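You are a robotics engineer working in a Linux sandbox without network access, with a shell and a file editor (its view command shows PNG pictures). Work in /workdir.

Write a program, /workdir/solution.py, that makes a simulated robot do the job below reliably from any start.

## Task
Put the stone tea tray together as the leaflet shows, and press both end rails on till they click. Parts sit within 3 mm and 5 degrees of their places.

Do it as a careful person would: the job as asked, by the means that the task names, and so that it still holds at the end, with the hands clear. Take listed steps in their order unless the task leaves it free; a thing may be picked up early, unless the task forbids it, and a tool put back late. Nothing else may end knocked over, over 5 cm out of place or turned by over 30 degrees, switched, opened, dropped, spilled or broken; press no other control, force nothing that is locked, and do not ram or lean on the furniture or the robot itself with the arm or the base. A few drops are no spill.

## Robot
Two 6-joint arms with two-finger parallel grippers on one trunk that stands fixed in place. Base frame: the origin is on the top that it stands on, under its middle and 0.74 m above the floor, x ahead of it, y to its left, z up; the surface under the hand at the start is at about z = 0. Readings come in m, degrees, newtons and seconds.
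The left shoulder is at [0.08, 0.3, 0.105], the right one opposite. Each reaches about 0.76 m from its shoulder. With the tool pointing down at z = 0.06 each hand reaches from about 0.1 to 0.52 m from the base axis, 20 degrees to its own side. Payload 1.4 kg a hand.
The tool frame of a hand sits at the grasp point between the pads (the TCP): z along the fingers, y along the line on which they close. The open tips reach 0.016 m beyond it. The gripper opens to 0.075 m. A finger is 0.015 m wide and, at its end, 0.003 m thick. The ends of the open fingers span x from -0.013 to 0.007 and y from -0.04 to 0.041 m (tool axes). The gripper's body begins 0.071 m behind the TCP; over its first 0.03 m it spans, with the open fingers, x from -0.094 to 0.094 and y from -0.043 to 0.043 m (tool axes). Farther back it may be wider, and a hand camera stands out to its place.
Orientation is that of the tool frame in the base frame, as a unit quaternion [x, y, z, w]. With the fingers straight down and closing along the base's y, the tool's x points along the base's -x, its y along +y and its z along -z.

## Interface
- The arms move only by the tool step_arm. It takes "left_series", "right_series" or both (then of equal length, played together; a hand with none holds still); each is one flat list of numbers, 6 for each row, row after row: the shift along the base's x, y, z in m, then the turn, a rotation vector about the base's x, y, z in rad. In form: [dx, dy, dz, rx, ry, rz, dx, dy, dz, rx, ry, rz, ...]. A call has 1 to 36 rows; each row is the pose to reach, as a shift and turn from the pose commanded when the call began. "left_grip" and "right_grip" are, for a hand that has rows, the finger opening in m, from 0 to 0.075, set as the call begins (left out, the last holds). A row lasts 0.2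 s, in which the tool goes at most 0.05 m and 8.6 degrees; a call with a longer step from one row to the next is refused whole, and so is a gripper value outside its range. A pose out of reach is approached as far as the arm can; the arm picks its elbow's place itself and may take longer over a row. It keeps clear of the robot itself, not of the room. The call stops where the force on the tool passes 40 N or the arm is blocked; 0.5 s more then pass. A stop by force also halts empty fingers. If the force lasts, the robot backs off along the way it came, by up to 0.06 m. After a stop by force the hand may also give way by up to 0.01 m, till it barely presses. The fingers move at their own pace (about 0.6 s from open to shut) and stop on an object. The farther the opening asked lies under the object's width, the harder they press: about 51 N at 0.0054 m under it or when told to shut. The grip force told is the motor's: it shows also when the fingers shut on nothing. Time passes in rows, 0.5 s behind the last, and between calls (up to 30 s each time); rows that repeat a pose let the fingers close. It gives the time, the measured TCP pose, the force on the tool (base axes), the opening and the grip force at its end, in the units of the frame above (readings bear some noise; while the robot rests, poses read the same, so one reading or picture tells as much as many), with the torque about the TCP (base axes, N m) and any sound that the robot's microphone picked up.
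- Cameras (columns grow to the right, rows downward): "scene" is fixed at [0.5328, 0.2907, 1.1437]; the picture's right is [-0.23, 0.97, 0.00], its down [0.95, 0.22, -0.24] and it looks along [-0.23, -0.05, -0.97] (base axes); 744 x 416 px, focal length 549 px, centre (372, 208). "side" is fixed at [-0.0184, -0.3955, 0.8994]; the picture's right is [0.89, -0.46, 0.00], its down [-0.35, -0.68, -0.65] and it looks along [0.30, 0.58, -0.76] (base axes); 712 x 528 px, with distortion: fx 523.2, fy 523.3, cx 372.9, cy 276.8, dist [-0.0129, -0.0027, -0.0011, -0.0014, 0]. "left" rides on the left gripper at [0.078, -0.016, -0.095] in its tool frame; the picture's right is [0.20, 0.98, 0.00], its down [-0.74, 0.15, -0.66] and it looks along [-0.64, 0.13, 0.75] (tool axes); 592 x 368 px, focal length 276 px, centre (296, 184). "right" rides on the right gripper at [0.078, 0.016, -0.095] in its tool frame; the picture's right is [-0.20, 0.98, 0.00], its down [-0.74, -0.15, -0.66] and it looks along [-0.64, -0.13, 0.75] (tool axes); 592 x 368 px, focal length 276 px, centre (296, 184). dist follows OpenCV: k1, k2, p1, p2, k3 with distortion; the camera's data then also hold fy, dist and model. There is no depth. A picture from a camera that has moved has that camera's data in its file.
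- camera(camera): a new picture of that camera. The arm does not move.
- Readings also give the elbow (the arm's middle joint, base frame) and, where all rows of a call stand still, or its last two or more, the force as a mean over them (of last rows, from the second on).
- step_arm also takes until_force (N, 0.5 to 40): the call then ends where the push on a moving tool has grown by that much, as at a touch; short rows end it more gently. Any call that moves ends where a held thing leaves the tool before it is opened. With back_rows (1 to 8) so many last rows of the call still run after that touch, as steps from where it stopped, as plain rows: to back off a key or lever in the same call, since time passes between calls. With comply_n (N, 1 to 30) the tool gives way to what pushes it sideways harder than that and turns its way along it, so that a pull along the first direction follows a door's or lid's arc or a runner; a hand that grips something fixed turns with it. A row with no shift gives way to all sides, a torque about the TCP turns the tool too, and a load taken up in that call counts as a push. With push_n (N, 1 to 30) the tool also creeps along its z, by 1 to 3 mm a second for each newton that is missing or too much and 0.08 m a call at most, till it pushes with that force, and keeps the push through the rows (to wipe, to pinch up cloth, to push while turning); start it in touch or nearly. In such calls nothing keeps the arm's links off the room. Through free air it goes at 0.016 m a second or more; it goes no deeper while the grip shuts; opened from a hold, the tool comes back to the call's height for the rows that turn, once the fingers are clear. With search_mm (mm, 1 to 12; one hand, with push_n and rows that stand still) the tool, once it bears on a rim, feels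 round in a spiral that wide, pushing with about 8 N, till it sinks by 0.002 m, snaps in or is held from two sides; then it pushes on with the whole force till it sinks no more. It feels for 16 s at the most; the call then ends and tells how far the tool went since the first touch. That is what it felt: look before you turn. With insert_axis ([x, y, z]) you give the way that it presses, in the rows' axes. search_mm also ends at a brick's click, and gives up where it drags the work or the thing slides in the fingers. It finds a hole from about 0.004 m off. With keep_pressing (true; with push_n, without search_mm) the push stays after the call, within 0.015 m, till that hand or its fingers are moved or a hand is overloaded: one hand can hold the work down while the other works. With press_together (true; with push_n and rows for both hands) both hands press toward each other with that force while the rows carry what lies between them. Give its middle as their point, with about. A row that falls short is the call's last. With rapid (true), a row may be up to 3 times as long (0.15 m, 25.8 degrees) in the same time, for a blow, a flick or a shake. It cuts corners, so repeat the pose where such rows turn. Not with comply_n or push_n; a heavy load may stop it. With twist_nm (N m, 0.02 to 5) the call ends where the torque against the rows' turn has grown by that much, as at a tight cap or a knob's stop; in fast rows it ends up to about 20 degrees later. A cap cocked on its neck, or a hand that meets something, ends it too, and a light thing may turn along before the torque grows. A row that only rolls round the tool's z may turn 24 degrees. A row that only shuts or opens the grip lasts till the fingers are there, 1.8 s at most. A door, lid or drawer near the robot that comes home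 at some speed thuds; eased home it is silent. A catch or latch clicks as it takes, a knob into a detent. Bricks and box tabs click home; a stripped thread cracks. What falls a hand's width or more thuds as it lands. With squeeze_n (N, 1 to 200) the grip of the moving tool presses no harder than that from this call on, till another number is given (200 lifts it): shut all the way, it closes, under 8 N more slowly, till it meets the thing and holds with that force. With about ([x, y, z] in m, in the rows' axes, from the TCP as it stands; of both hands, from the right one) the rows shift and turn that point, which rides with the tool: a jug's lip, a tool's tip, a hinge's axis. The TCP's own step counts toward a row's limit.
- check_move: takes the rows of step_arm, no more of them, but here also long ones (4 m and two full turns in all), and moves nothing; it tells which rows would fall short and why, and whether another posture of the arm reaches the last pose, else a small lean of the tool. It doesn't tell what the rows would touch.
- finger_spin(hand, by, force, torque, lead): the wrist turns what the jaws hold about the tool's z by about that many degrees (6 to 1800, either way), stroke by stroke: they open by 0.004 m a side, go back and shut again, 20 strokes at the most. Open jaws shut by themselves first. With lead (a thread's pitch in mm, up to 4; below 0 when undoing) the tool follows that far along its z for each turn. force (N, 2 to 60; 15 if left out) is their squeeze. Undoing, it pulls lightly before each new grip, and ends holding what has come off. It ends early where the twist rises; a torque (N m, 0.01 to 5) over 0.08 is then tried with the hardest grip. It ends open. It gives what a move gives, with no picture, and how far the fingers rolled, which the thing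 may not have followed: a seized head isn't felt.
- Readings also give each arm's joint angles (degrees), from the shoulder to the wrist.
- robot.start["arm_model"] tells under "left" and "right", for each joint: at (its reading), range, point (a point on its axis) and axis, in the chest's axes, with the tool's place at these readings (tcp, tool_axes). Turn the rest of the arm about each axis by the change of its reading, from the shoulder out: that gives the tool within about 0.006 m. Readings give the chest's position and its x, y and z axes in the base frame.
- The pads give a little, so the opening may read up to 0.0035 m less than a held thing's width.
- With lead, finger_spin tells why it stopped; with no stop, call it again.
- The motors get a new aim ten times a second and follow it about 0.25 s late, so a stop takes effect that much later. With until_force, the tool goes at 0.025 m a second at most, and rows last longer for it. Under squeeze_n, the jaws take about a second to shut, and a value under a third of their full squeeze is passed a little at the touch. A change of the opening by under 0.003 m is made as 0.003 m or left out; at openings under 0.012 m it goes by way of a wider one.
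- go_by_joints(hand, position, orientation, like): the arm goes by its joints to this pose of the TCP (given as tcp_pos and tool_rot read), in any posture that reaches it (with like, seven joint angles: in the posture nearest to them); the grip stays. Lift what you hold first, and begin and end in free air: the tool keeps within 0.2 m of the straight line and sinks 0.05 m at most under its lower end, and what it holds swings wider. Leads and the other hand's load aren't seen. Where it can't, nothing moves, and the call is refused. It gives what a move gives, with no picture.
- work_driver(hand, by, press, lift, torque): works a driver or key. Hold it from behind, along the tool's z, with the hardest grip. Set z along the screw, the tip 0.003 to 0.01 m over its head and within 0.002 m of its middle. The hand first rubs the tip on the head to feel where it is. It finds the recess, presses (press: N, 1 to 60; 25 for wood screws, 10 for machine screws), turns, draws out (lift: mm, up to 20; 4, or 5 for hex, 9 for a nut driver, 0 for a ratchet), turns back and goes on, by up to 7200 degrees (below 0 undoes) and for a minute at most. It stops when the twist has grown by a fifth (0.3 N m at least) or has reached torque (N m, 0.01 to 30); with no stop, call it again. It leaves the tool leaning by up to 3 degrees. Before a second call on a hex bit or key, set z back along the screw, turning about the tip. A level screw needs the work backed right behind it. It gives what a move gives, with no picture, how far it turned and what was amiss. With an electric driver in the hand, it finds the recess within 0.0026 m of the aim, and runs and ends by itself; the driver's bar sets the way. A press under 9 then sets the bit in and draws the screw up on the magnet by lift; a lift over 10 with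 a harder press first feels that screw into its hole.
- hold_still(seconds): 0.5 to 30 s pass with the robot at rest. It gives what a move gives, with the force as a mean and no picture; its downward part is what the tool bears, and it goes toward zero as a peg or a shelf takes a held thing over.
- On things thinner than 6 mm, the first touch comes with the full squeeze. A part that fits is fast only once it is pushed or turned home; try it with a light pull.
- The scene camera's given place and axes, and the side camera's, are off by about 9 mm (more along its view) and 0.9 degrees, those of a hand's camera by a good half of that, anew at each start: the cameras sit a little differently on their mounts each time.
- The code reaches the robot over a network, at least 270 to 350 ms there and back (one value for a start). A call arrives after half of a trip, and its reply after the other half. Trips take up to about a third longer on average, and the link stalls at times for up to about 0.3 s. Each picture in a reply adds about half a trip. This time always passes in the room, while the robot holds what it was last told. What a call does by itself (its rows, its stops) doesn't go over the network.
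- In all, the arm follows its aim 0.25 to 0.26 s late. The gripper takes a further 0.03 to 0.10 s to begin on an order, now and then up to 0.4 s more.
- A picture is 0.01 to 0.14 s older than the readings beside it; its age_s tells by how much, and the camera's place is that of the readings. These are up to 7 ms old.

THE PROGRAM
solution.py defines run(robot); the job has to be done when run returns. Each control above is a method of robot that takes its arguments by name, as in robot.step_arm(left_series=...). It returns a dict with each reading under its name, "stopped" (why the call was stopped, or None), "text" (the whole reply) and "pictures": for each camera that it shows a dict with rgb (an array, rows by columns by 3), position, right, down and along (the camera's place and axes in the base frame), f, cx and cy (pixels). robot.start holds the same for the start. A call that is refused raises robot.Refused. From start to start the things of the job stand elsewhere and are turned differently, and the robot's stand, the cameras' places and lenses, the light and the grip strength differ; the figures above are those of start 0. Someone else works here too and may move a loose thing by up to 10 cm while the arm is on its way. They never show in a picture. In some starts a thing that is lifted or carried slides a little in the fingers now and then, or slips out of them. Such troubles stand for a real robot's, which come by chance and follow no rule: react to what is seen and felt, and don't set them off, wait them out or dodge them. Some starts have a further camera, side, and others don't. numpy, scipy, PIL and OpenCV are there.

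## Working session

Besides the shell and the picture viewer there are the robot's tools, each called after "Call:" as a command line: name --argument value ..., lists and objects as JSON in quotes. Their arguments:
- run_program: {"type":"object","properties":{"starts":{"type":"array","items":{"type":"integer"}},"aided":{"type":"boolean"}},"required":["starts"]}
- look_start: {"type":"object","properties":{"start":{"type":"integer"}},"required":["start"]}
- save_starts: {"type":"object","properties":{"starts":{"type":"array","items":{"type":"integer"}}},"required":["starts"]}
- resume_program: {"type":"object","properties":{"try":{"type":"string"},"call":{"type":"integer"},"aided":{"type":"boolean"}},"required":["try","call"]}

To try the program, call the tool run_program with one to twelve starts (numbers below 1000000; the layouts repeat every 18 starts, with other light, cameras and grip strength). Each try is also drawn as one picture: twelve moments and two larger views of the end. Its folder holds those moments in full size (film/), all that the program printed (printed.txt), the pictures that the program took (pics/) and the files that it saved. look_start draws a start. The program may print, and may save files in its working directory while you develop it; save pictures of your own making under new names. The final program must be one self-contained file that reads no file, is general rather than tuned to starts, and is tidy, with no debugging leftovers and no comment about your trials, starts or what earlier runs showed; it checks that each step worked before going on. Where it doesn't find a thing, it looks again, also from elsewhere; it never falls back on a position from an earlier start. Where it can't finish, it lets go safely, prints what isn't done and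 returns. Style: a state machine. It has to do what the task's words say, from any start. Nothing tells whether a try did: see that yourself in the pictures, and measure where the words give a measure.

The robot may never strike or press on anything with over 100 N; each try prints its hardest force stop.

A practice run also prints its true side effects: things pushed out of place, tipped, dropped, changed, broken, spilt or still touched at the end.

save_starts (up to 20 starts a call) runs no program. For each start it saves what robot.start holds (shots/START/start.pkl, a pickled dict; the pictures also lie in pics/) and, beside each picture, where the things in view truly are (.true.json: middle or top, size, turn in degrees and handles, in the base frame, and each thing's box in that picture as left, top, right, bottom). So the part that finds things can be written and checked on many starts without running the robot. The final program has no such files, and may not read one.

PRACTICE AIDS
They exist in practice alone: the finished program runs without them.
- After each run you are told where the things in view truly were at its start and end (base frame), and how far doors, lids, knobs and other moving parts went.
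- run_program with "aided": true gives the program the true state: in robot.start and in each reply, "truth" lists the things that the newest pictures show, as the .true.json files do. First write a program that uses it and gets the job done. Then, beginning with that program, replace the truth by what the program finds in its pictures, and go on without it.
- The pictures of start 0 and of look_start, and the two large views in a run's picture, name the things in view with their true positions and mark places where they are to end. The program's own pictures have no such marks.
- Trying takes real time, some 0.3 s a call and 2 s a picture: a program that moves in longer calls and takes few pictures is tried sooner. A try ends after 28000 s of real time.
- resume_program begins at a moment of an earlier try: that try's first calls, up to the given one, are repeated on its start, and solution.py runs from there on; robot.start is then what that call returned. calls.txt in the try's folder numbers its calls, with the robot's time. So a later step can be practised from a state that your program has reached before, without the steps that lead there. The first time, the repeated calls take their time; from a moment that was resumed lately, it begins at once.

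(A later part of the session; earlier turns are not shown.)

View /workdir/viz/scene_0.png

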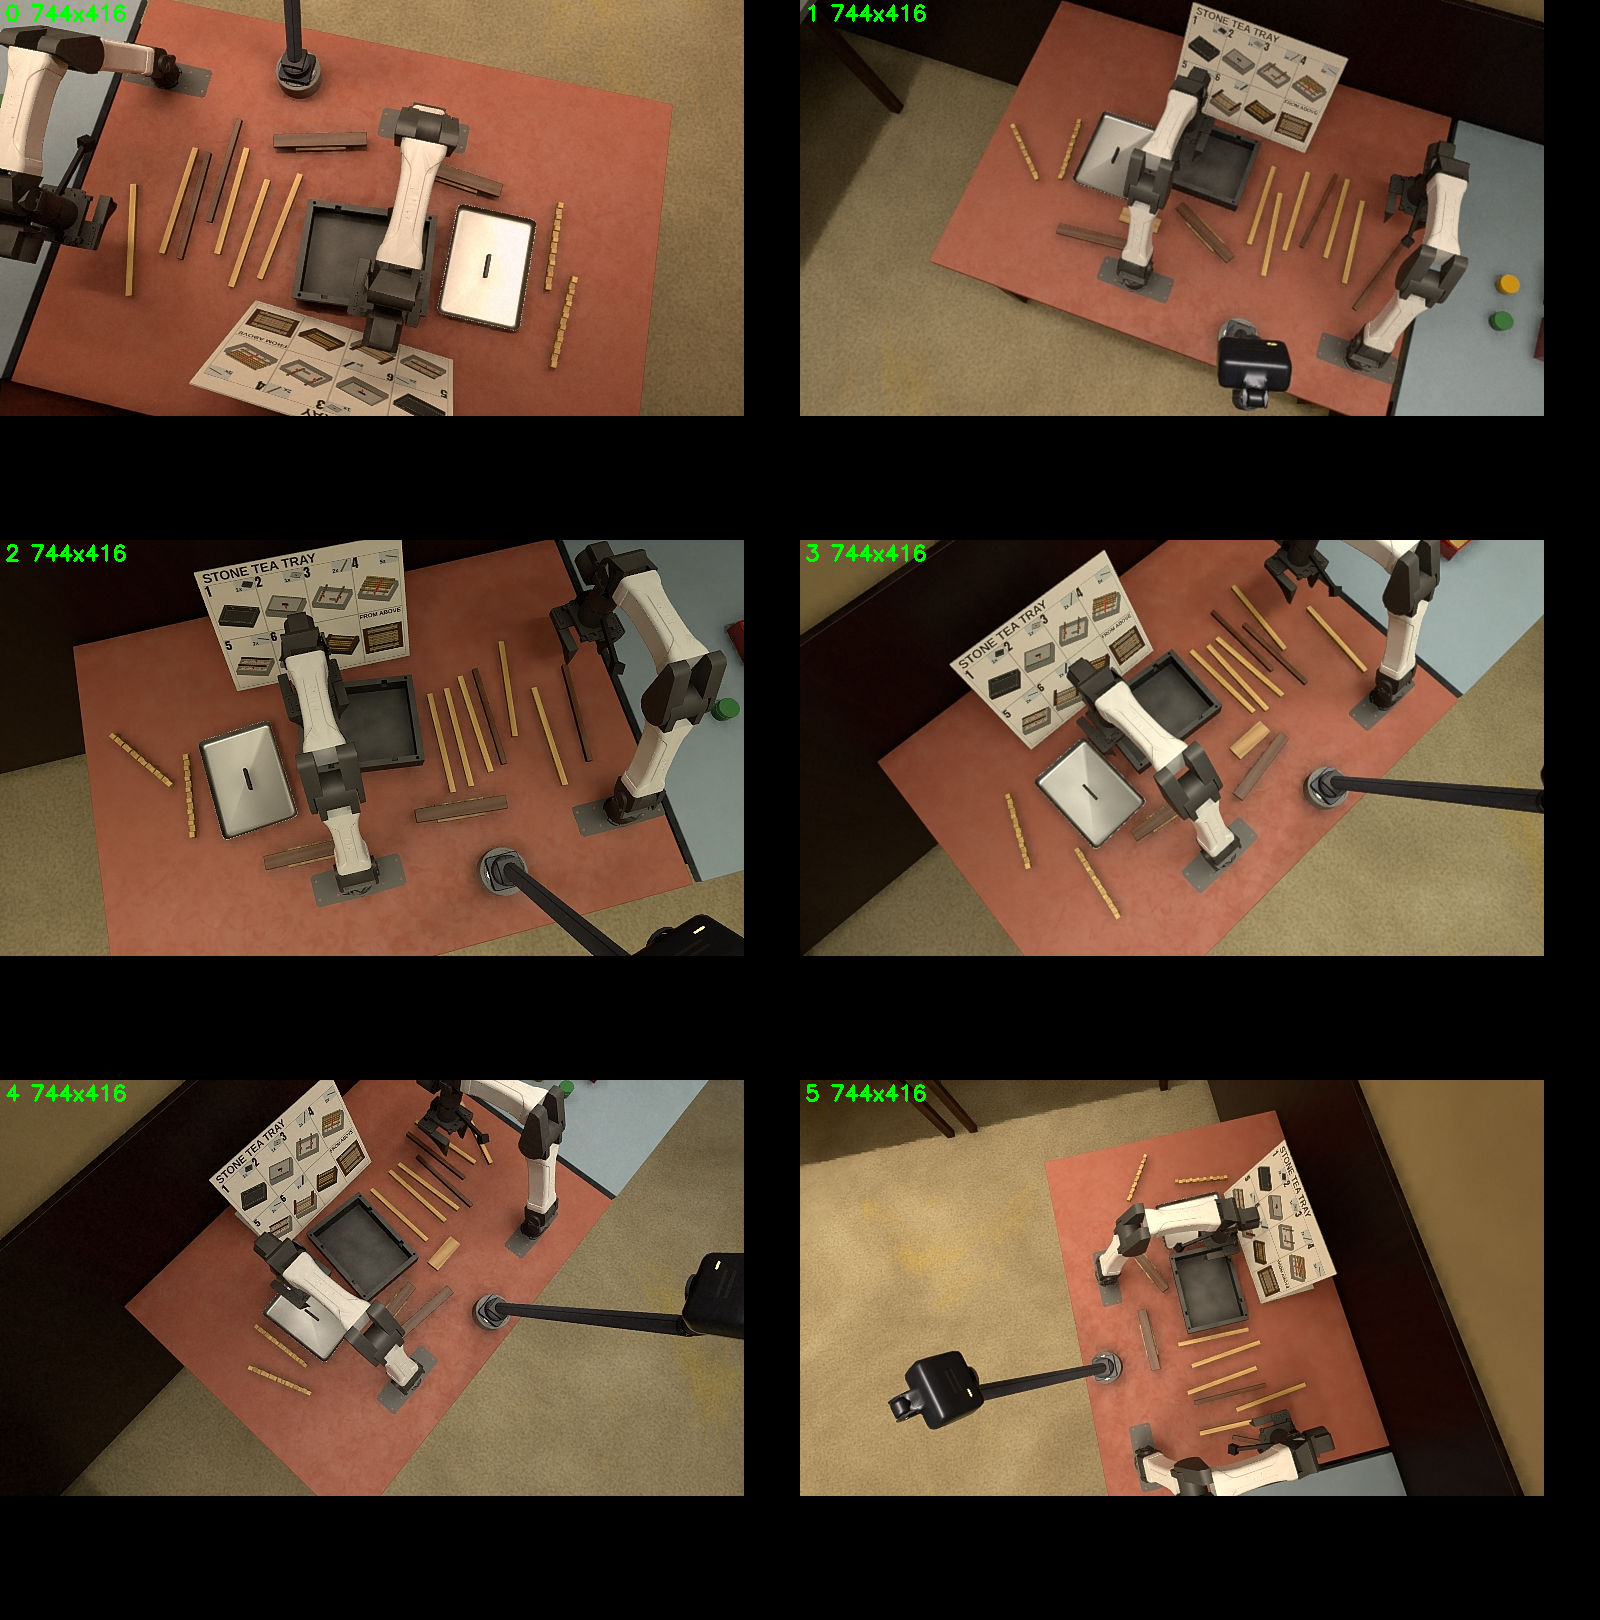

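View /workdir/viz/scene_1.png

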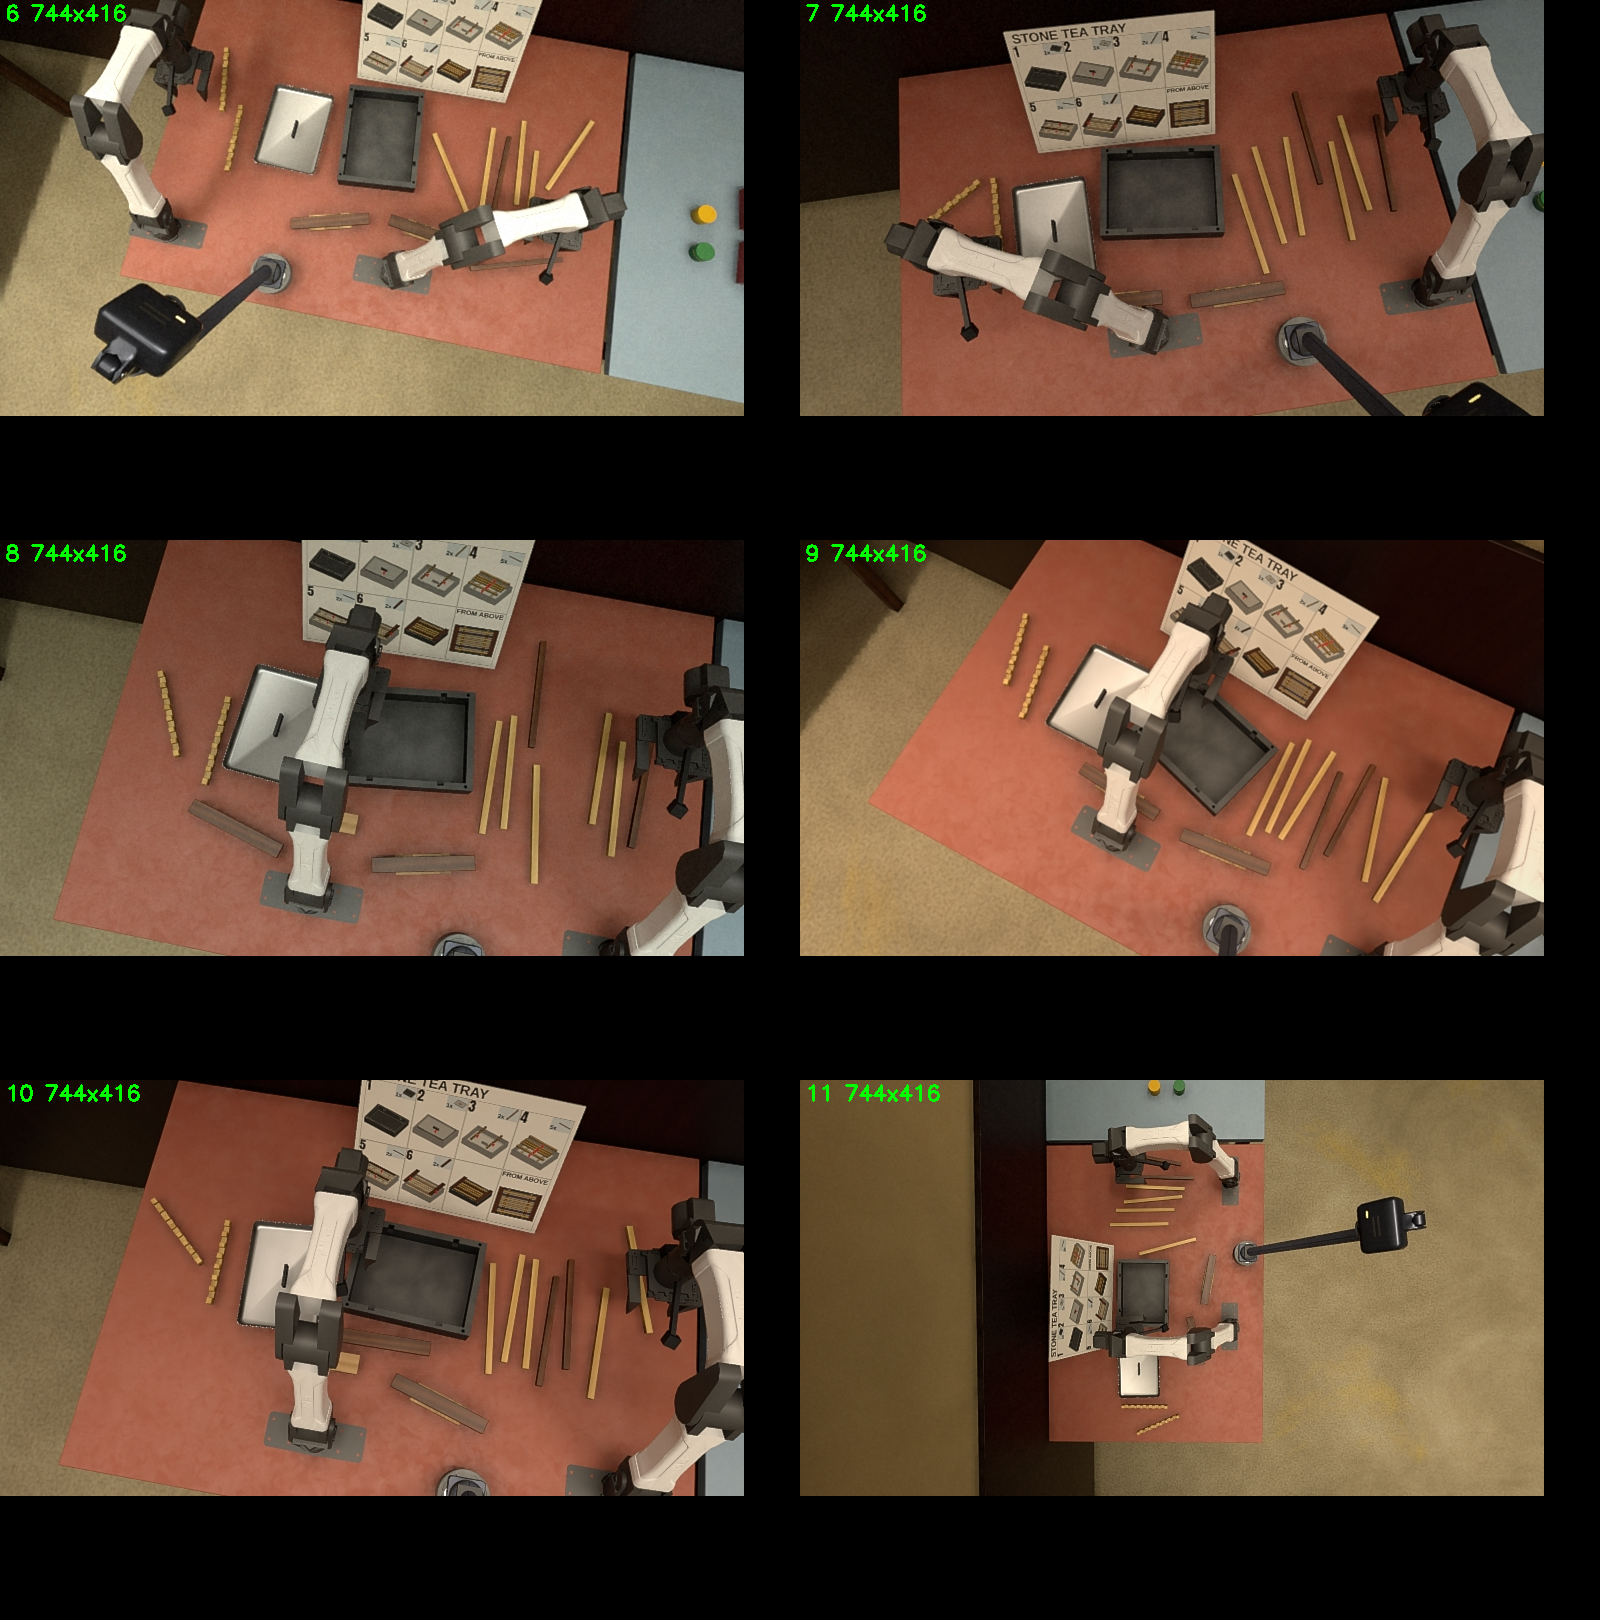

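View /workdir/viz/scene_2.png

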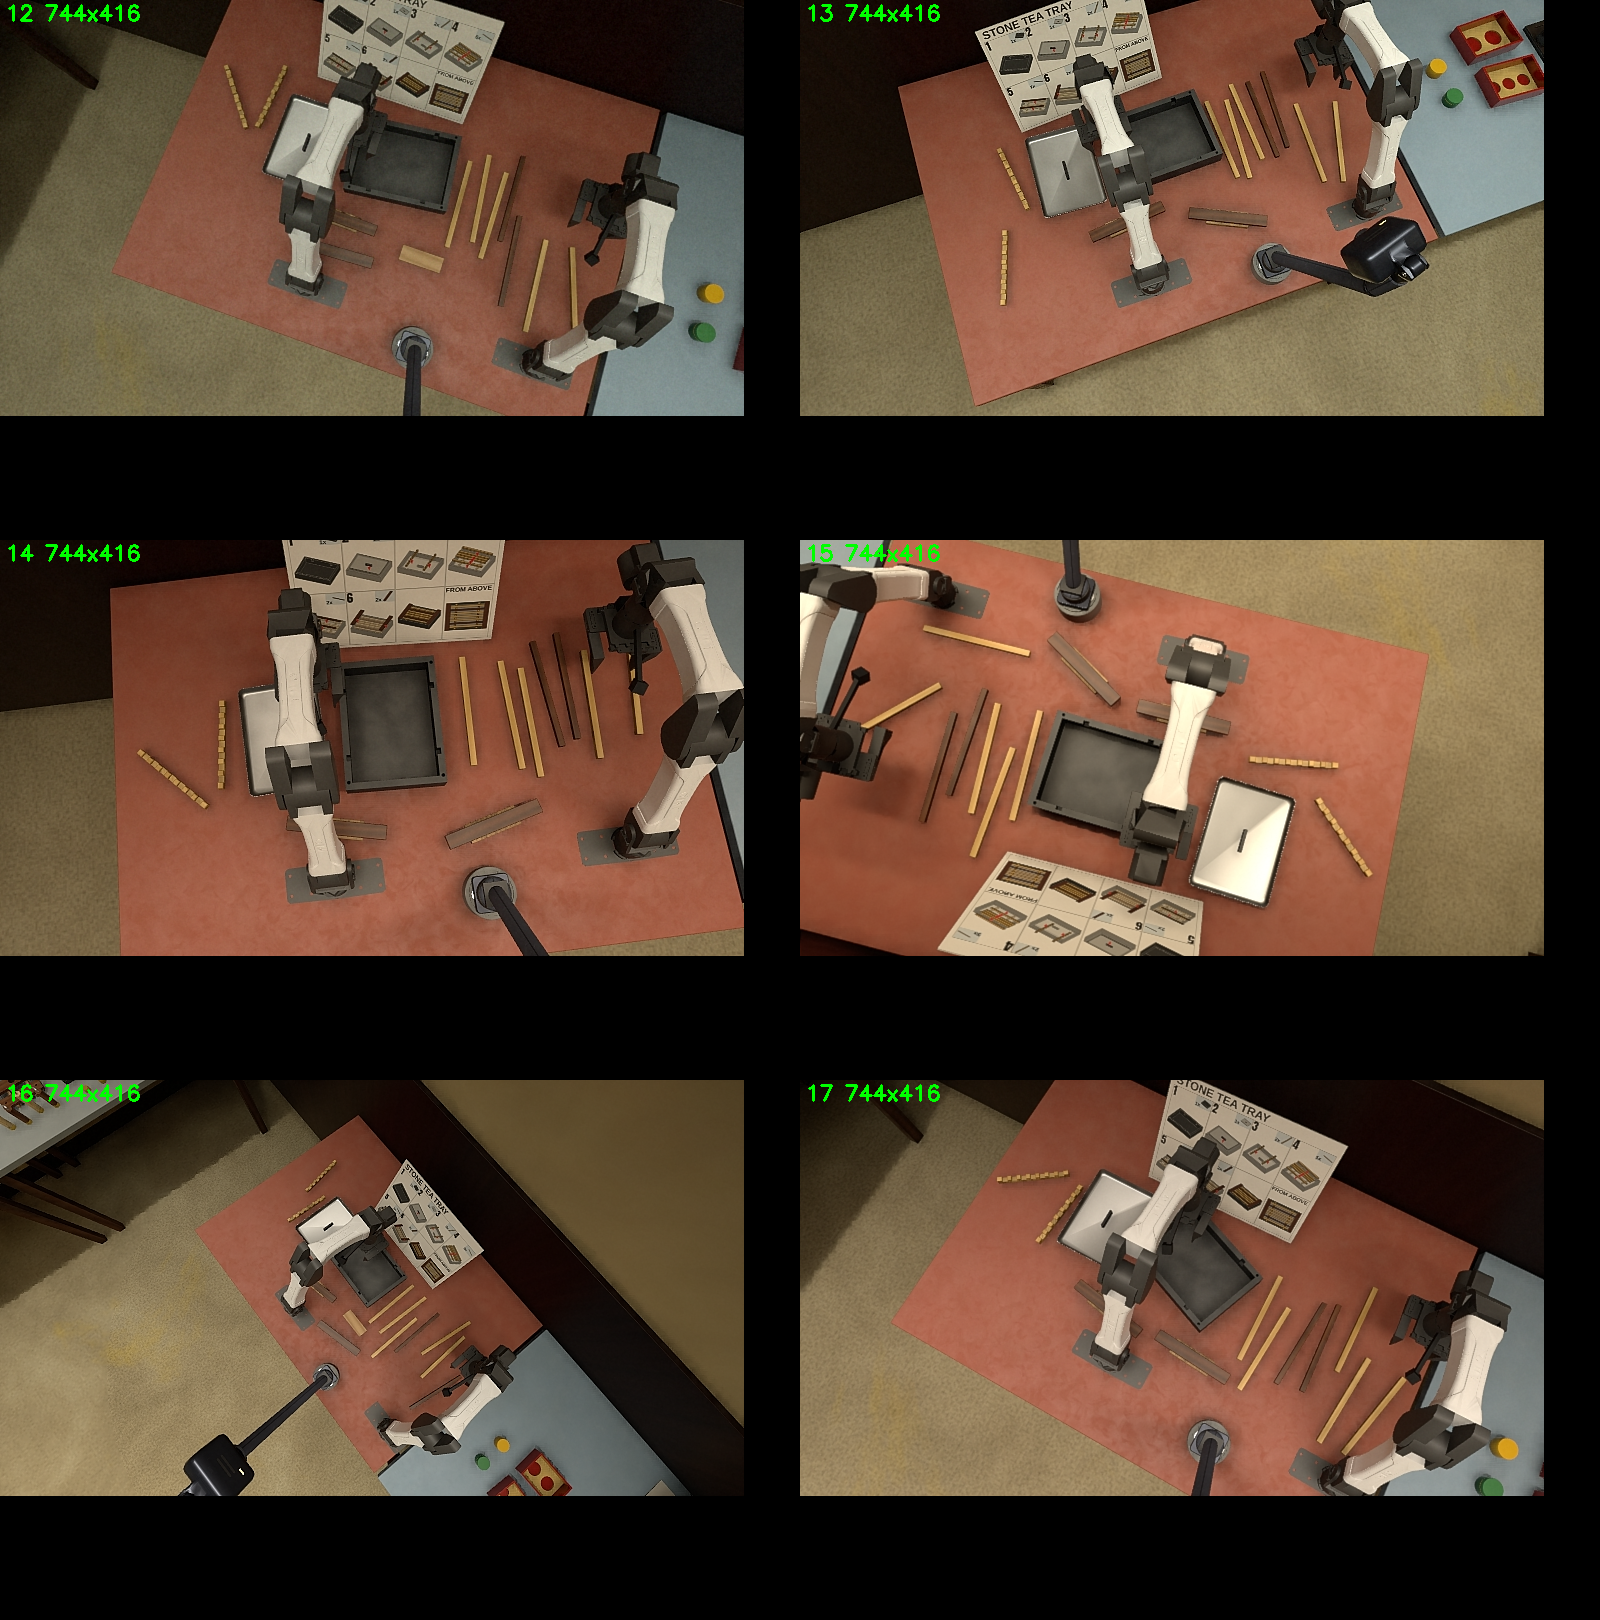

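Call:
look_start --start 7

```text
time: 0.0
left_tcp_pos: [0.1884, 0.6281, 0.1183]
left_tool_rot: [-0.003, 1.0, 0.003, -0.002]
left_force: [-0.5, -0.3, 0.0]
left_ft_torque: [0.0, -0.03, -0.01]
left_finger_gap: 0.0749
left_gripper_force: 0.1
left_joint angles: [-62.1, 21.6, 0.0, 80.3, 77.8, 90.4, -61.8]
left_elbow: [0.1148, 0.4039, 0.35]
right_tcp_pos: [0.3975, -0.2959, 0.1255]
right_tool_rot: [0.001, 1.0, 0.003, -0.007]
right_force: [-0.4, 0.4, -0.2]
right_ft_torque: [0.0, 0.0, 0.02]
right_finger_gap: 0.0749
right_gripper_force: 0.1
right_joint angles: [0.5, 25.5, 0.0, 73.3, 82.0, 89.6, 0.5]
right_elbow: [0.1939, -0.2992, 0.3429]
chest position: [-0.0001, 0.0, 0.105]
chest axes: [[1.0, 0.0, 0.0], [0.0, 1.0, 0.0], [0.0, 0.0, 1.0]]
pictures: runs/002_start7/pics/000_scene.png, runs/002_start7/pics/000_right.png, runs/002_start7/pics/000_left.png, runs/002_start7/pics/000_side.png
```

```bash
cd /workdir && python3 -c "
import pickle, numpy as np
np.set_printoptions(precision=3,suppress=True,linewidth=200)
for s in range(18):
    d=pickle.load(open(f'shots/{s}/start.pkl','rb'))
    print(s,list(d['pictures']), d['left_tcp_pos'],d['left_tool_rot'],d['right_tcp_pos'],d['right_tool_rot'],d['arm_model']['left']['point'][0],d['arm_model']['right']['point'][0], d['chest position'], [ (d['pictures'][c]['f'],d['pictures'][c]['rgb'].shape, 'dist' in d['pictures'][c]) for c in ('left','right')])
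"
```

```text
0 ['scene', 'right', 'left', 'side'] [0.3976, 0.2958, 0.1154] [-0.001, 1.0, -0.003, -0.006] [0.3968, -0.2961, 0.1211] [0.002, 1.0, 0.003, -0.015] [0.06, 0.3, -0.0409] [0.06, -0.3, -0.0409] [-0.0001, -0.0001, 0.1049] [(276.0, (368, 592, 3), False), (276.0, (368, 592, 3), False)]
1 ['scene', 'right', 'left', 'side'] [0.3963, 0.2959, 0.1154] [0.0, 1.0, -0.003, -0.01] [0.3973, -0.2957, 0.1215] [0.003, 1.0, 0.003, -0.015] [0.06, 0.3, -0.0409] [0.06, -0.3, -0.0409] [0.0002, -0.0, 0.1048] [(276.0, (368, 592, 3), False), (276.0, (368, 592, 3), False)]
2 ['scene', 'right', 'left', 'side'] [0.3974, 0.296, 0.1152] [-0.001, 1.0, -0.003, -0.007] [0.3969, -0.2965, 0.1205] [0.003, 1.0, 0.002, -0.015] [0.06, 0.3, -0.0409] [0.06, -0.3, -0.0409] [0.0, -0.0, 0.1052] [(276.0, (368, 592, 3), False), (276.0, (368, 592, 3), False)]
3 ['scene', 'right', 'left', 'side'] [0.3952, 0.296, 0.1164] [-0.001, 1.0, -0.003, -0.012] [0.3953, -0.2961, 0.1222] [-0.004, 1.0, 0.004, -0.018] [0.06, 0.3, -0.0409] [0.06, -0.3, -0.0409] [0.0002, -0.0001, 0.1049] [(276.0, (368, 592, 3), False), (276.0, (368, 592, 3), False)]
4 ['scene', 'right', 'left', 'side'] [0.393, 0.2959, 0.1161] [0.0, 1.0, -0.002, -0.016] [0.3973, -0.2958, 0.1206] [0.0, 1.0, 0.004, -0.014] [0.06, 0.3, -0.0409] [0.06, -0.3, -0.0409] [0.0001, -0.0001, 0.1047] [(276.0, (368, 592, 3), False), (276.0, (368, 592, 3), False)]
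5 ['scene', 'right', 'left', 'side'] [0.3957, 0.2959, 0.115] [-0.001, 1.0, -0.003, -0.011] [0.3972, -0.2959, 0.1205] [0.0, 1.0, 0.003, -0.015] [0.06, 0.3, -0.0409] [0.06, -0.3, -0.0409] [-0.0001, -0.0, 0.105] [(276.0, (368, 592, 3), False), (276.0, (368, 592, 3), False)]
6 ['scene', 'right', 'left', 'side'] [0.3938, 0.296, 0.1161] [-0.001, 1.0, -0.003, -0.015] [0.1882, -0.6286, 0.1183] [0.002, 1.0, -0.005, -0.003] [0.06, 0.3, -0.0409] [0.06, -0.3, -0.0409] [0.0001, 0.0001, 0.105] [(276.0, (368, 592, 3), False), (276.0, (368, 592, 3), False)]
7 ['scene', 'right', 'left', 'side'] [0.1884, 0.6281, 0.1183] [-0.003, 1.0, 0.003, -0.002] [0.3975, -0.2959, 0.1255] [0.001, 1.0, 0.003, -0.007] [0.06, 0.3, -0.0409] [0.06, -0.3, -0.0409] [-0.0001, 0.0, 0.105] [(276.0, (368, 592, 3), False), (276.0, (368, 592, 3), False)]
8 ['scene', 'right', 'left', 'side'] [0.3973, 0.2961, 0.1122] [0.0, 1.0, -0.002, -0.007] [0.3977, -0.2956, 0.1227] [0.001, 1.0, 0.004, -0.011] [0.06, 0.3, -0.0409] [0.06, -0.3, -0.0409] [-0.0, 0.0001, 0.105] [(276.0, (368, 592, 3), False), (276.0, (368, 592, 3), False)]
9 ['scene', 'right', 'left', 'side'] [0.3939, 0.2956, 0.1155] [0.0, 1.0, -0.003, -0.014] [0.397, -0.2957, 0.1208] [0.0, 1.0, 0.004, -0.016] [0.06, 0.3, -0.0409] [0.06, -0.3, -0.0409] [0.0001, 0.0, 0.105] [(276.0, (368, 592, 3), False), (276.0, (368, 592, 3), False)]
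10 ['scene', 'right', 'left', 'side'] [0.396, 0.2956, 0.1152] [-0.001, 1.0, -0.003, -0.011] [0.3971, -0.2955, 0.1206] [0.003, 1.0, 0.003, -0.015] [0.06, 0.3, -0.0409] [0.06, -0.3, -0.0409] [0.0, -0.0001, 0.1051] [(276.0, (368, 592, 3), False), (276.0, (368, 592, 3), False)]
11 ['scene', 'right', 'left', 'side'] [0.3974, 0.2959, 0.1145] [0.0, 1.0, -0.004, -0.006] [0.3977, -0.2957, 0.1204] [0.0, 1.0, 0.004, -0.013] [0.06, 0.3, -0.0409] [0.06, -0.3, -0.0409] [0.0, -0.0001, 0.1049] [(276.0, (368, 592, 3), False), (276.0, (368, 592, 3), False)]
12 ['scene', 'right', 'left', 'side'] [0.3959, 0.2956, 0.1159] [-0.001, 1.0, -0.003, -0.011] [0.3958, -0.2959, 0.1219] [0.0, 1.0, 0.003, -0.017] [0.06, 0.3, -0.0409] [0.06, -0.3, -0.0409] [-0.0001, -0.0002, 0.105] [(276.0, (368, 592, 3), False), (276.0, (368, 592, 3), False)]
13 ['scene', 'right', 'left', 'side'] [0.3981, 0.2954, 0.118] [0.0, 1.0, -0.003, -0.005] [0.3975, -0.2964, 0.1205] [0.001, 1.0, 0.002, -0.014] [0.06, 0.3, -0.0409] [0.06, -0.3, -0.0409] [0.0002, 0.0001, 0.105] [(276.0, (368, 592, 3), False), (276.0, (368, 592, 3), False)]
14 ['scene', 'right', 'left', 'side'] [0.398, 0.2956, 0.1156] [0.0, 1.0, -0.004, -0.005] [0.398, -0.2957, 0.1207] [0.0, 1.0, 0.004, -0.012] [0.06, 0.3, -0.0409] [0.06, -0.3, -0.0409] [-0.0001, -0.0003, 0.105] [(276.0, (368, 592, 3), False), (276.0, (368, 592, 3), False)]
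15 ['scene', 'right', 'left', 'side'] [0.3969, 0.296, 0.1157] [0.0, 1.0, -0.002, -0.009] [0.3978, -0.2959, 0.1208] [0.002, 1.0, 0.003, -0.013] [0.06, 0.3, -0.0409] [0.06, -0.3, -0.0409] [-0.0, -0.0, 0.105] [(276.0, (368, 592, 3), False), (276.0, (368, 592, 3), False)]
16 ['scene', 'right', 'left', 'side'] [0.3982, 0.2959, 0.1162] [-0.001, 1.0, -0.003, -0.006] [0.3969, -0.2963, 0.1222] [0.002, 1.0, 0.003, -0.013] [0.06, 0.3, -0.0409] [0.06, -0.3, -0.0409] [-0.0001, -0.0, 0.1049] [(276.0, (368, 592, 3), False), (276.0, (368, 592, 3), False)]
17 ['scene', 'right', 'left', 'side'] [0.3974, 0.2957, 0.1151] [-0.001, 1.0, -0.003, -0.007] [0.3974, -0.2964, 0.1205] [0.001, 1.0, 0.002, -0.015] [0.06, 0.3, -0.0409] [0.06, -0.3, -0.0409] [0.0002, 0.0001, 0.1051] [(276.0, (368, 592, 3), False), (276.0, (368, 592, 3), False)]
```

View /workdir/runs/002_start7/pics/000_side.png

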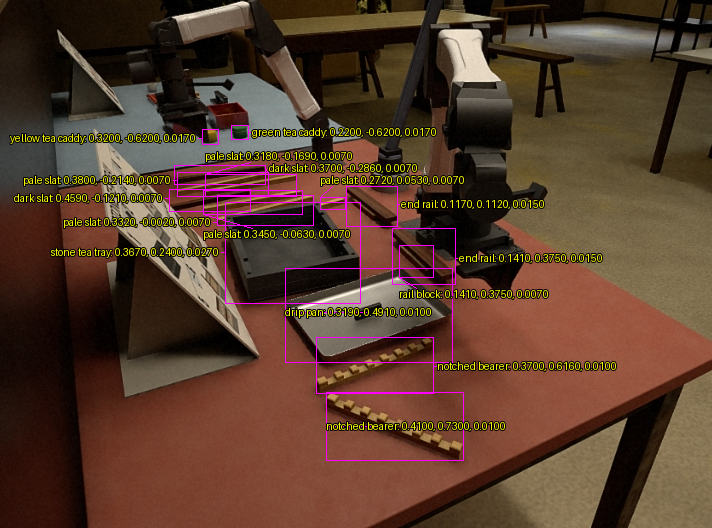

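```bash
cd /workdir && python3 -c "
import cv2
im=cv2.imread('shots/7/pics/000_scene.png')[0:260,190:450]
cv2.imwrite('viz/a.png',cv2.resize(im,None,fx=5,fy=5,interpolation=cv2.INTER_CUBIC))
"; ls runs runs/*
```

```text
runs:
002_start7

runs/002_start7:
pics
```

View /workdir/viz/a.png

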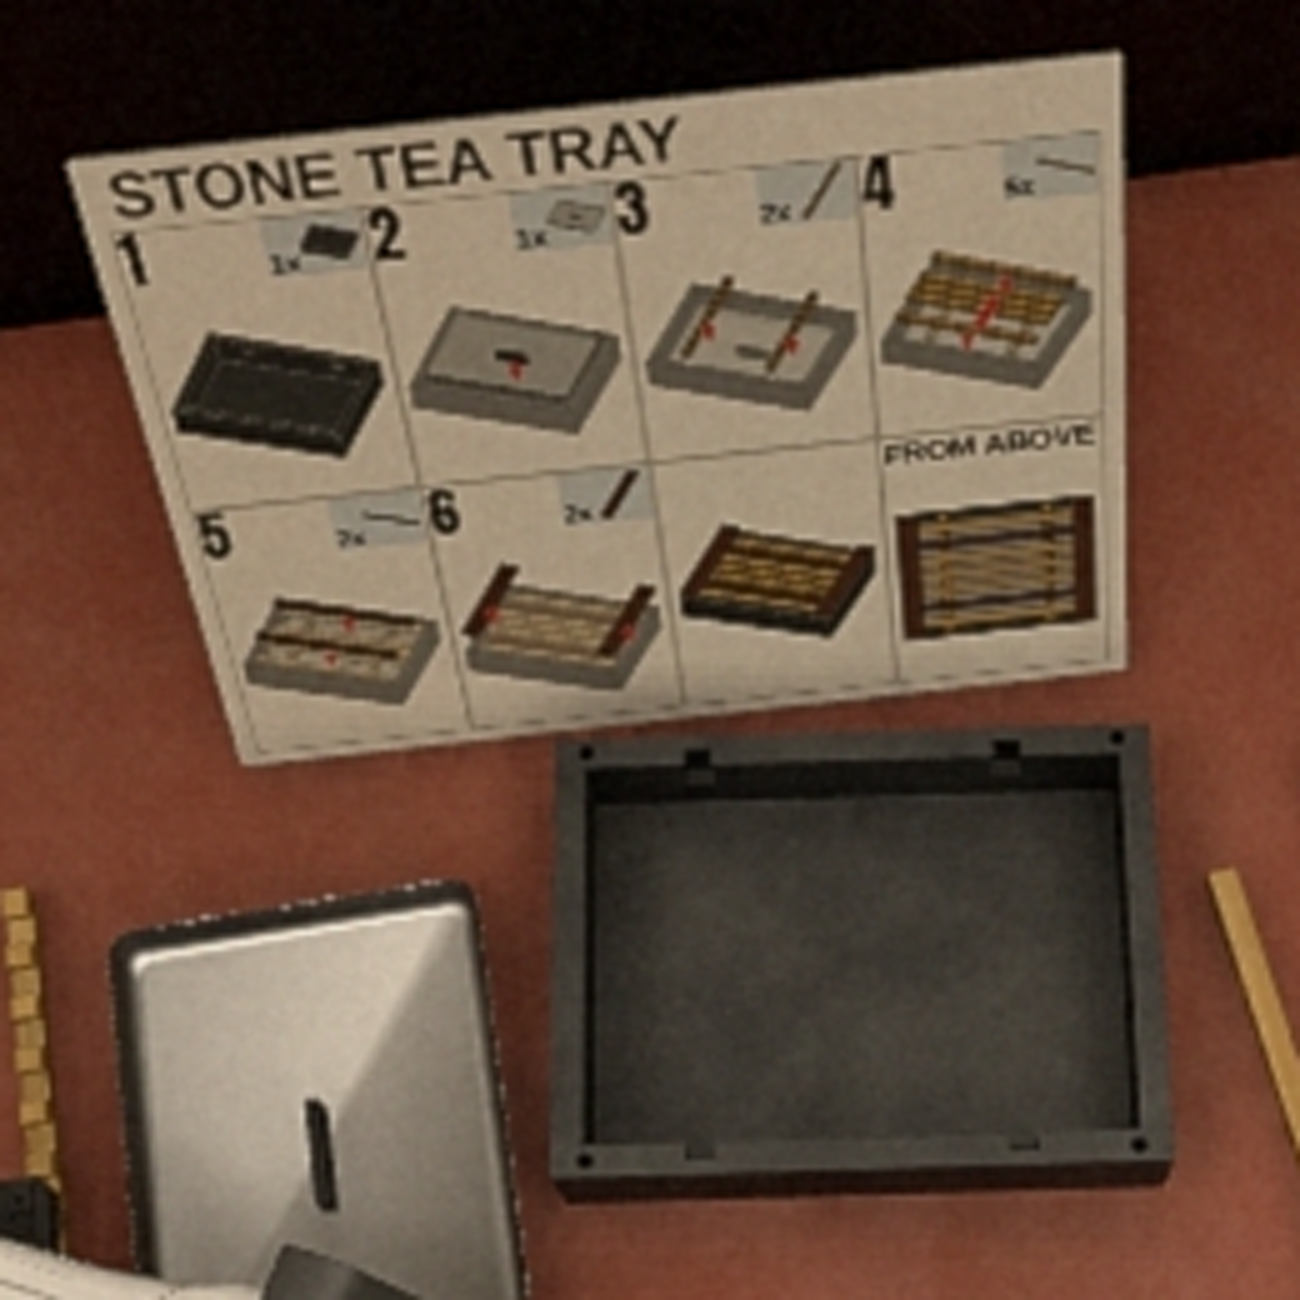

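```bash
mkdir -p /workdir/dev && cd /workdir && cat > dev/xlib.py <<'EOF'
import numpy as np, pickle, time, os, sys
from scipy.spatial.transform import Rotation as Rot
np.set_printoptions(precision=4, suppress=True, linewidth=200)
def Rz(d): return Rot.from_euler('z', d, degrees=True).as_matrix()
def Ry(d): return Rot.from_euler('y', d, degrees=True).as_matrix()
def Rx(d): return Rot.from_euler('x', d, degrees=True).as_matrix()
DOWN = np.diag([-1., 1., -1.])
def tool(yaw=0, pitch=0, roll=0):
    return Rz(yaw) @ Ry(pitch) @ Rx(roll) @ DOWN
class X:
    def __init__(s, robot):
        s.r = robot; s.last = dict(robot.start); s.log = []
        s.cmd = {h: s.pose(h) for h in ('left', 'right')}
    def pose(s, h):
        return np.array(s.last[h + '_tcp_pos']), Rot.from_quat(s.last[h + '_tool_rot']).as_matrix()
    def call(s, name, **kw):
        t = time.time()
        o = getattr(s.r, name)(**kw)
        s.last.update(o)
        s.log.append((name, kw, o, time.time() - t))
        return o
    def move(s, h, p, R=None, step=0.035, ang=6, hold=0, **kw):
        p0, R0 = s.cmd[h]
        p = np.array(p, float)
        if R is None: R = R0
        rv = Rot.from_matrix(R @ R0.T).as_rotvec()
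        n = int(max(1, np.ceil(np.linalg.norm(p - p0) / step), np.ceil(np.degrees(np.linalg.norm(rv)) / ang)))
        if n + hold > 36:
            s.move(h, (p + p0) / 2, Rot.from_rotvec(rv / 2).as_matrix() @ R0, step, ang)
            return s.move(h, p, R, step, ang, hold, **kw)
        rows = [np.r_[(p - p0), rv] * min(1, (i + 1) / n) for i in range(n + hold)]
        if 'grip' in kw: kw[h + '_grip'] = kw.pop('grip')
        o = s.call('step_arm', **{h + '_series': [float(v) for v in np.concatenate(rows)]}, **kw)
        s.cmd[h] = (p, R)
        pm, Rm = s.pose(h)
        print(h, 'cmd', p, 'err mm', (pm - p) * 1000, 'deg', np.degrees(Rot.from_matrix(Rm @ R.T).as_rotvec()), 'F', o.get(h + '_force'), 'q', o.get(h + '_joint angles'), o['stopped'])
        return o
    def pic(s, c):
        return s.call('camera', camera=c)
    def save(s):
        pickle.dump((s.r.start, s.log), open('log.pkl', 'wb'))
EOF
cat > dev/x1.py <<'EOF'
def run(robot):
    x = X(robot)
    print(os.getcwd(), os.listdir('.'), [m for m in dir(robot) if not m.startswith('_')])
    try:
        o = x.move('left', [0.19, 0.63, 0.2])
        print(o['text']); print(list(o), list(o['pictures']))
        o = x.move('left', [0.30, 0.24, 0.25])
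        o = x.pic('left'); print(o['text']); print(list(o))
        o = x.move('left', [0.42, 0.33, 0.2], tool(0, -10)); x.pic('left')
        o = x.move('left', [0.44, 0.17, 0.2], tool(0, -10)); x.pic('left')
        o = x.move('left', [0.50, 0.12, 0.11], tool(0, -10)); x.pic('left')
        o = x.move('left', [0.50, 0.27, 0.11], tool(0, -10)); x.pic('left')
        o = x.move('left', [0.33, 0.24, 0.18], tool(0, 25)); x.pic('left')
        o = x.move('left', [0.44, 0.14, 0.09], tool(0, 10)); x.pic('left')
        o = x.move('left', [0.30, 0.30, 0.12], tool(0, 0)); x.pic('left')
        o = x.move('left', [0.30, 0.49, 0.10], tool(0, 10)); x.pic('left')
        o = x.move('left', [0.33, 0.49, 0.07], tool(90, 0)); x.pic('left')
        o = x.move('left', [0.37, 0.60, 0.05], tool(90, 0)); x.pic('left')
        o = x.move('left', [0.37, 0.60, 0.05], tool(0, 0)); x.pic('left')
        o = x.move('left', [0.30, 0.40, 0.15], tool(0, 0))
        o = x.move('left', [0.15, 0.11, 0.10], tool(-90, 0)); x.pic('left')
        o = x.move('left', [0.15, 0.11, 0.06], tool(0, 0)); x.pic('left')
        x.pic('scene')
        print([round(l[3], 2) for l in x.log])
    finally:
        x.save()
EOF
cat dev/xlib.py dev/x1.py > solution.py
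```

```text
(no output)
```

Call:
run_program --starts '[7]' --aided true

```text
start 7: the program ran to its end; ended at 32 s after 31 calls; force stops 1, the hardest at 40 N; side effects: none; picture: runs/003_start7/film.png
truly, at the start (base frame, m): stone tea tray middle [0.367, 0.24, 0.027], turned -97.0 degrees; drip pan middle [0.319, 0.491, 0.01], turned 1.0 degrees; notched bearer middle [0.37, 0.616, 0.01], turned 92.0 degrees; notched bearer middle [0.41, 0.73, 0.01], turned 34.0 degrees; pale slat middle [0.332, -0.002, 0.007], turned 5.0 degrees; dark slat middle [0.459, -0.121, 0.007], turned -178.0 degrees; pale slat middle [0.272, 0.053, 0.007], turned 7.0 degrees; pale slat middle [0.38, -0.214, 0.007], turned 3.0 degrees; pale slat middle [0.345, -0.063, 0.007], turned -3.0 degrees; dark slat middle [0.37, -0.286, 0.007], turned 175.0 degrees; pale slat middle [0.318, -0.169, 0.007], turned -2.0 degrees; end rail middle [0.141, 0.375, 0.015], turned -3.0 degrees; end rail middle [0.117, 0.112, 0.015], turned 0.0 degrees; rail block middle [0.141, 0.375, 0.007], turned -93.0 degrees; yellow tea caddy middle [0.32, -0.62, 0.017], turned -90.0 degrees; green tea caddy middle [0.22, -0.62, 0.017], turned -90.0 degrees
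truly, at the end (base frame, m): stone tea tray middle [0.32, 0.362, 0.027], turned -98.0 degrees; drip pan middle [0.313, 0.585, 0.01], turned -8.0 degrees; notched bearer middle [0.386, 0.667, 0.01], turned 81.0 degrees; notched bearer middle [0.413, 0.739, 0.01], turned 39.0 degrees; pale slat middle [0.332, -0.002, 0.007], turned 5.0 degrees; dark slat middle [0.459, -0.121, 0.007], turned -178.0 degrees; pale slat middle [0.272, 0.053, 0.007], turned 7.0 degrees; pale slat middle [0.38, -0.214, 0.007], turned 3.0 degrees; pale slat middle [0.345, -0.063, 0.007], turned -3.0 degrees; dark slat middle [0.37, -0.286, 0.007], turned 175.0 degrees; pale slat middle [0.318, -0.169, 0.007], turned -2.0 degrees; end rail middle [0.141, 0.375, 0.015], turned -3.0 degrees; end rail middle [0.117, 0.112, 0.015], turned 0.0 degrees; rail block middle [0.141, 0.375, 0.007], turned -93.0 degrees; yellow tea caddy middle [0.32, -0.62, 0.017], turned -90.0 degrees; green tea caddy middle [0.22, -0.62, 0.017], turned -90.0 degrees
0.33 0.2 ] err mm [-67.7 222.5 -67.1] deg [0.6751 0.0158 0.1741] F [-0.4, -1.2, 0.1] q [-39.2, 26.0, 0.0, 69.7, 76.1, 84.3, -38.8] None
left cmd [0.44 0.17 0.2 ] err mm [-63.5 225.7 -69.8] deg [ 0.1441 -0.0983 -0.3325] F [2.3, 0.9, -0.1] q [-16.1, 13.0, 0.0, 87.9, 69.3, 87.3, -16.2] None
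left cmd [0.5  0.12 0.11] err mm [-63.8 225.2 -64. ] deg [ 0.3526 -0.9078 -0.0842] F [-0.4, 0.8, 0.6] q [-6.5, 24.7, 0.0, 91.6, 52.8, 89.1, -6.6] None
left cmd [0.5  0.27 0.11] err mm [-72.  145.6 -65.3] deg [-14.2581   2.474   -1.8241] F [-1.5, -16.7, 1.5] q [-21.9, 34.5, 0.0, 78.1, 65.9, 73.9, -22.3] None
left cmd [0.33 0.24 0.18] err mm [-43.9 229.  -80.5] deg [ 0.3229 -4.8513  0.3978] F [1.4, 1.0, -0.4] q [-27.5, 26.6, 0.0, 84.0, 87.3, 99.2, -25.6] None
left cmd [0.44 0.14 0.09] err mm [-60.8 238.7 -64.3] deg [ 1.9858 -1.9674 -0.9793] F [-1.5, 3.2, 7.7] q [-10.6, 32.1, 0.0, 88.1, 67.3, 93.5, -11.2] None
left cmd [0.3  0.3  0.12] err mm [-22.1 160.6 -81.6] deg [-15.5348  -9.6661   3.6823] F [6.7, -13.5, -0.4] q [-41.8, 12.7, 0.0, 110.9, 59.1, 72.0, -38.5] None
left cmd [0.3  0.49 0.1 ] err mm [-42.4  31.8 -50.3] deg [-30.4483  -5.4463   9.0755] F [1.1, 1.3, 0.3] q [-51.5, 39.1, 0.0, 77.8, 90.1, 73.1, -49.1] stopped in row 6 (left hand): the force on the tool passed its limit at 40 N (the readings are from after the stop); the commanded pose is now the measured one
left cmd [0.33 0.49 0.07] err mm [-73.9  35.2 -22.3] deg [-26.9208 -19.383  -82.2878] F [0.8, 0.4, -0.1] q [-51.4, 39.1, 0.0, 77.8, 89.5, 74.4, -49.4] None
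left cmd [0.37 0.6  0.05] err mm [-114.   -74.7   -2.3] deg [-26.9208 -19.383  -82.2878] F [1.2, 1.6, 0.6] q [-51.4, 39.0, 0.0, 77.8, 89.5, 74.4, -49.4] None
left cmd [0.37 0.6  0.05] err mm [-114.1  -74.7   -2.3] deg [-29.9263   4.8717   5.4517] F [1.6, 0.6, -0.1] q [-51.4, 39.0, 0.0, 77.8, 89.5, 74.4, -49.4] None
left cmd [0.3  0.4  0.15] err mm [ -44.2  125.3 -102.3] deg [-29.9263   4.8717   5.4517] F [0.5, 1.3, 0.0] q [-51.4, 39.0, 0.0, 77.8, 89.5, 74.4, -49.4] None
left cmd [0.15 0.11 0.1 ] err mm [105.8 415.3 -52.4] deg [-19.8945  27.6313  93.1175] F [1.1, 0.9, -0.5] q [-51.4, 39.0, 0.0, 77.8, 89.5, 74.5, -49.4] None
left cmd [0.15 0.11 0.06] err mm [105.7 415.3 -12.4] deg [-29.9263   4.8717   5.4517] F [-0.1, 0.6, 0.4] q [-51.4, 39.0, 0.0, 77.9, 89.5, 74.5, -49.4] None
[1.09, 1.56, 1.16, 1.68, 1.73, 1.76, 1.24, 1.45, 1.12, 2.69, 2.03, 2.75, 1.19, 1.64, 1.01, 3.13, 1.3, 3.12, 1.16, 1.91, 1.14, 1.55, 1.34, 1.95, 1.22, 2.01, 2.0, 1.18, 1.5, 1.19, 1.63]
```

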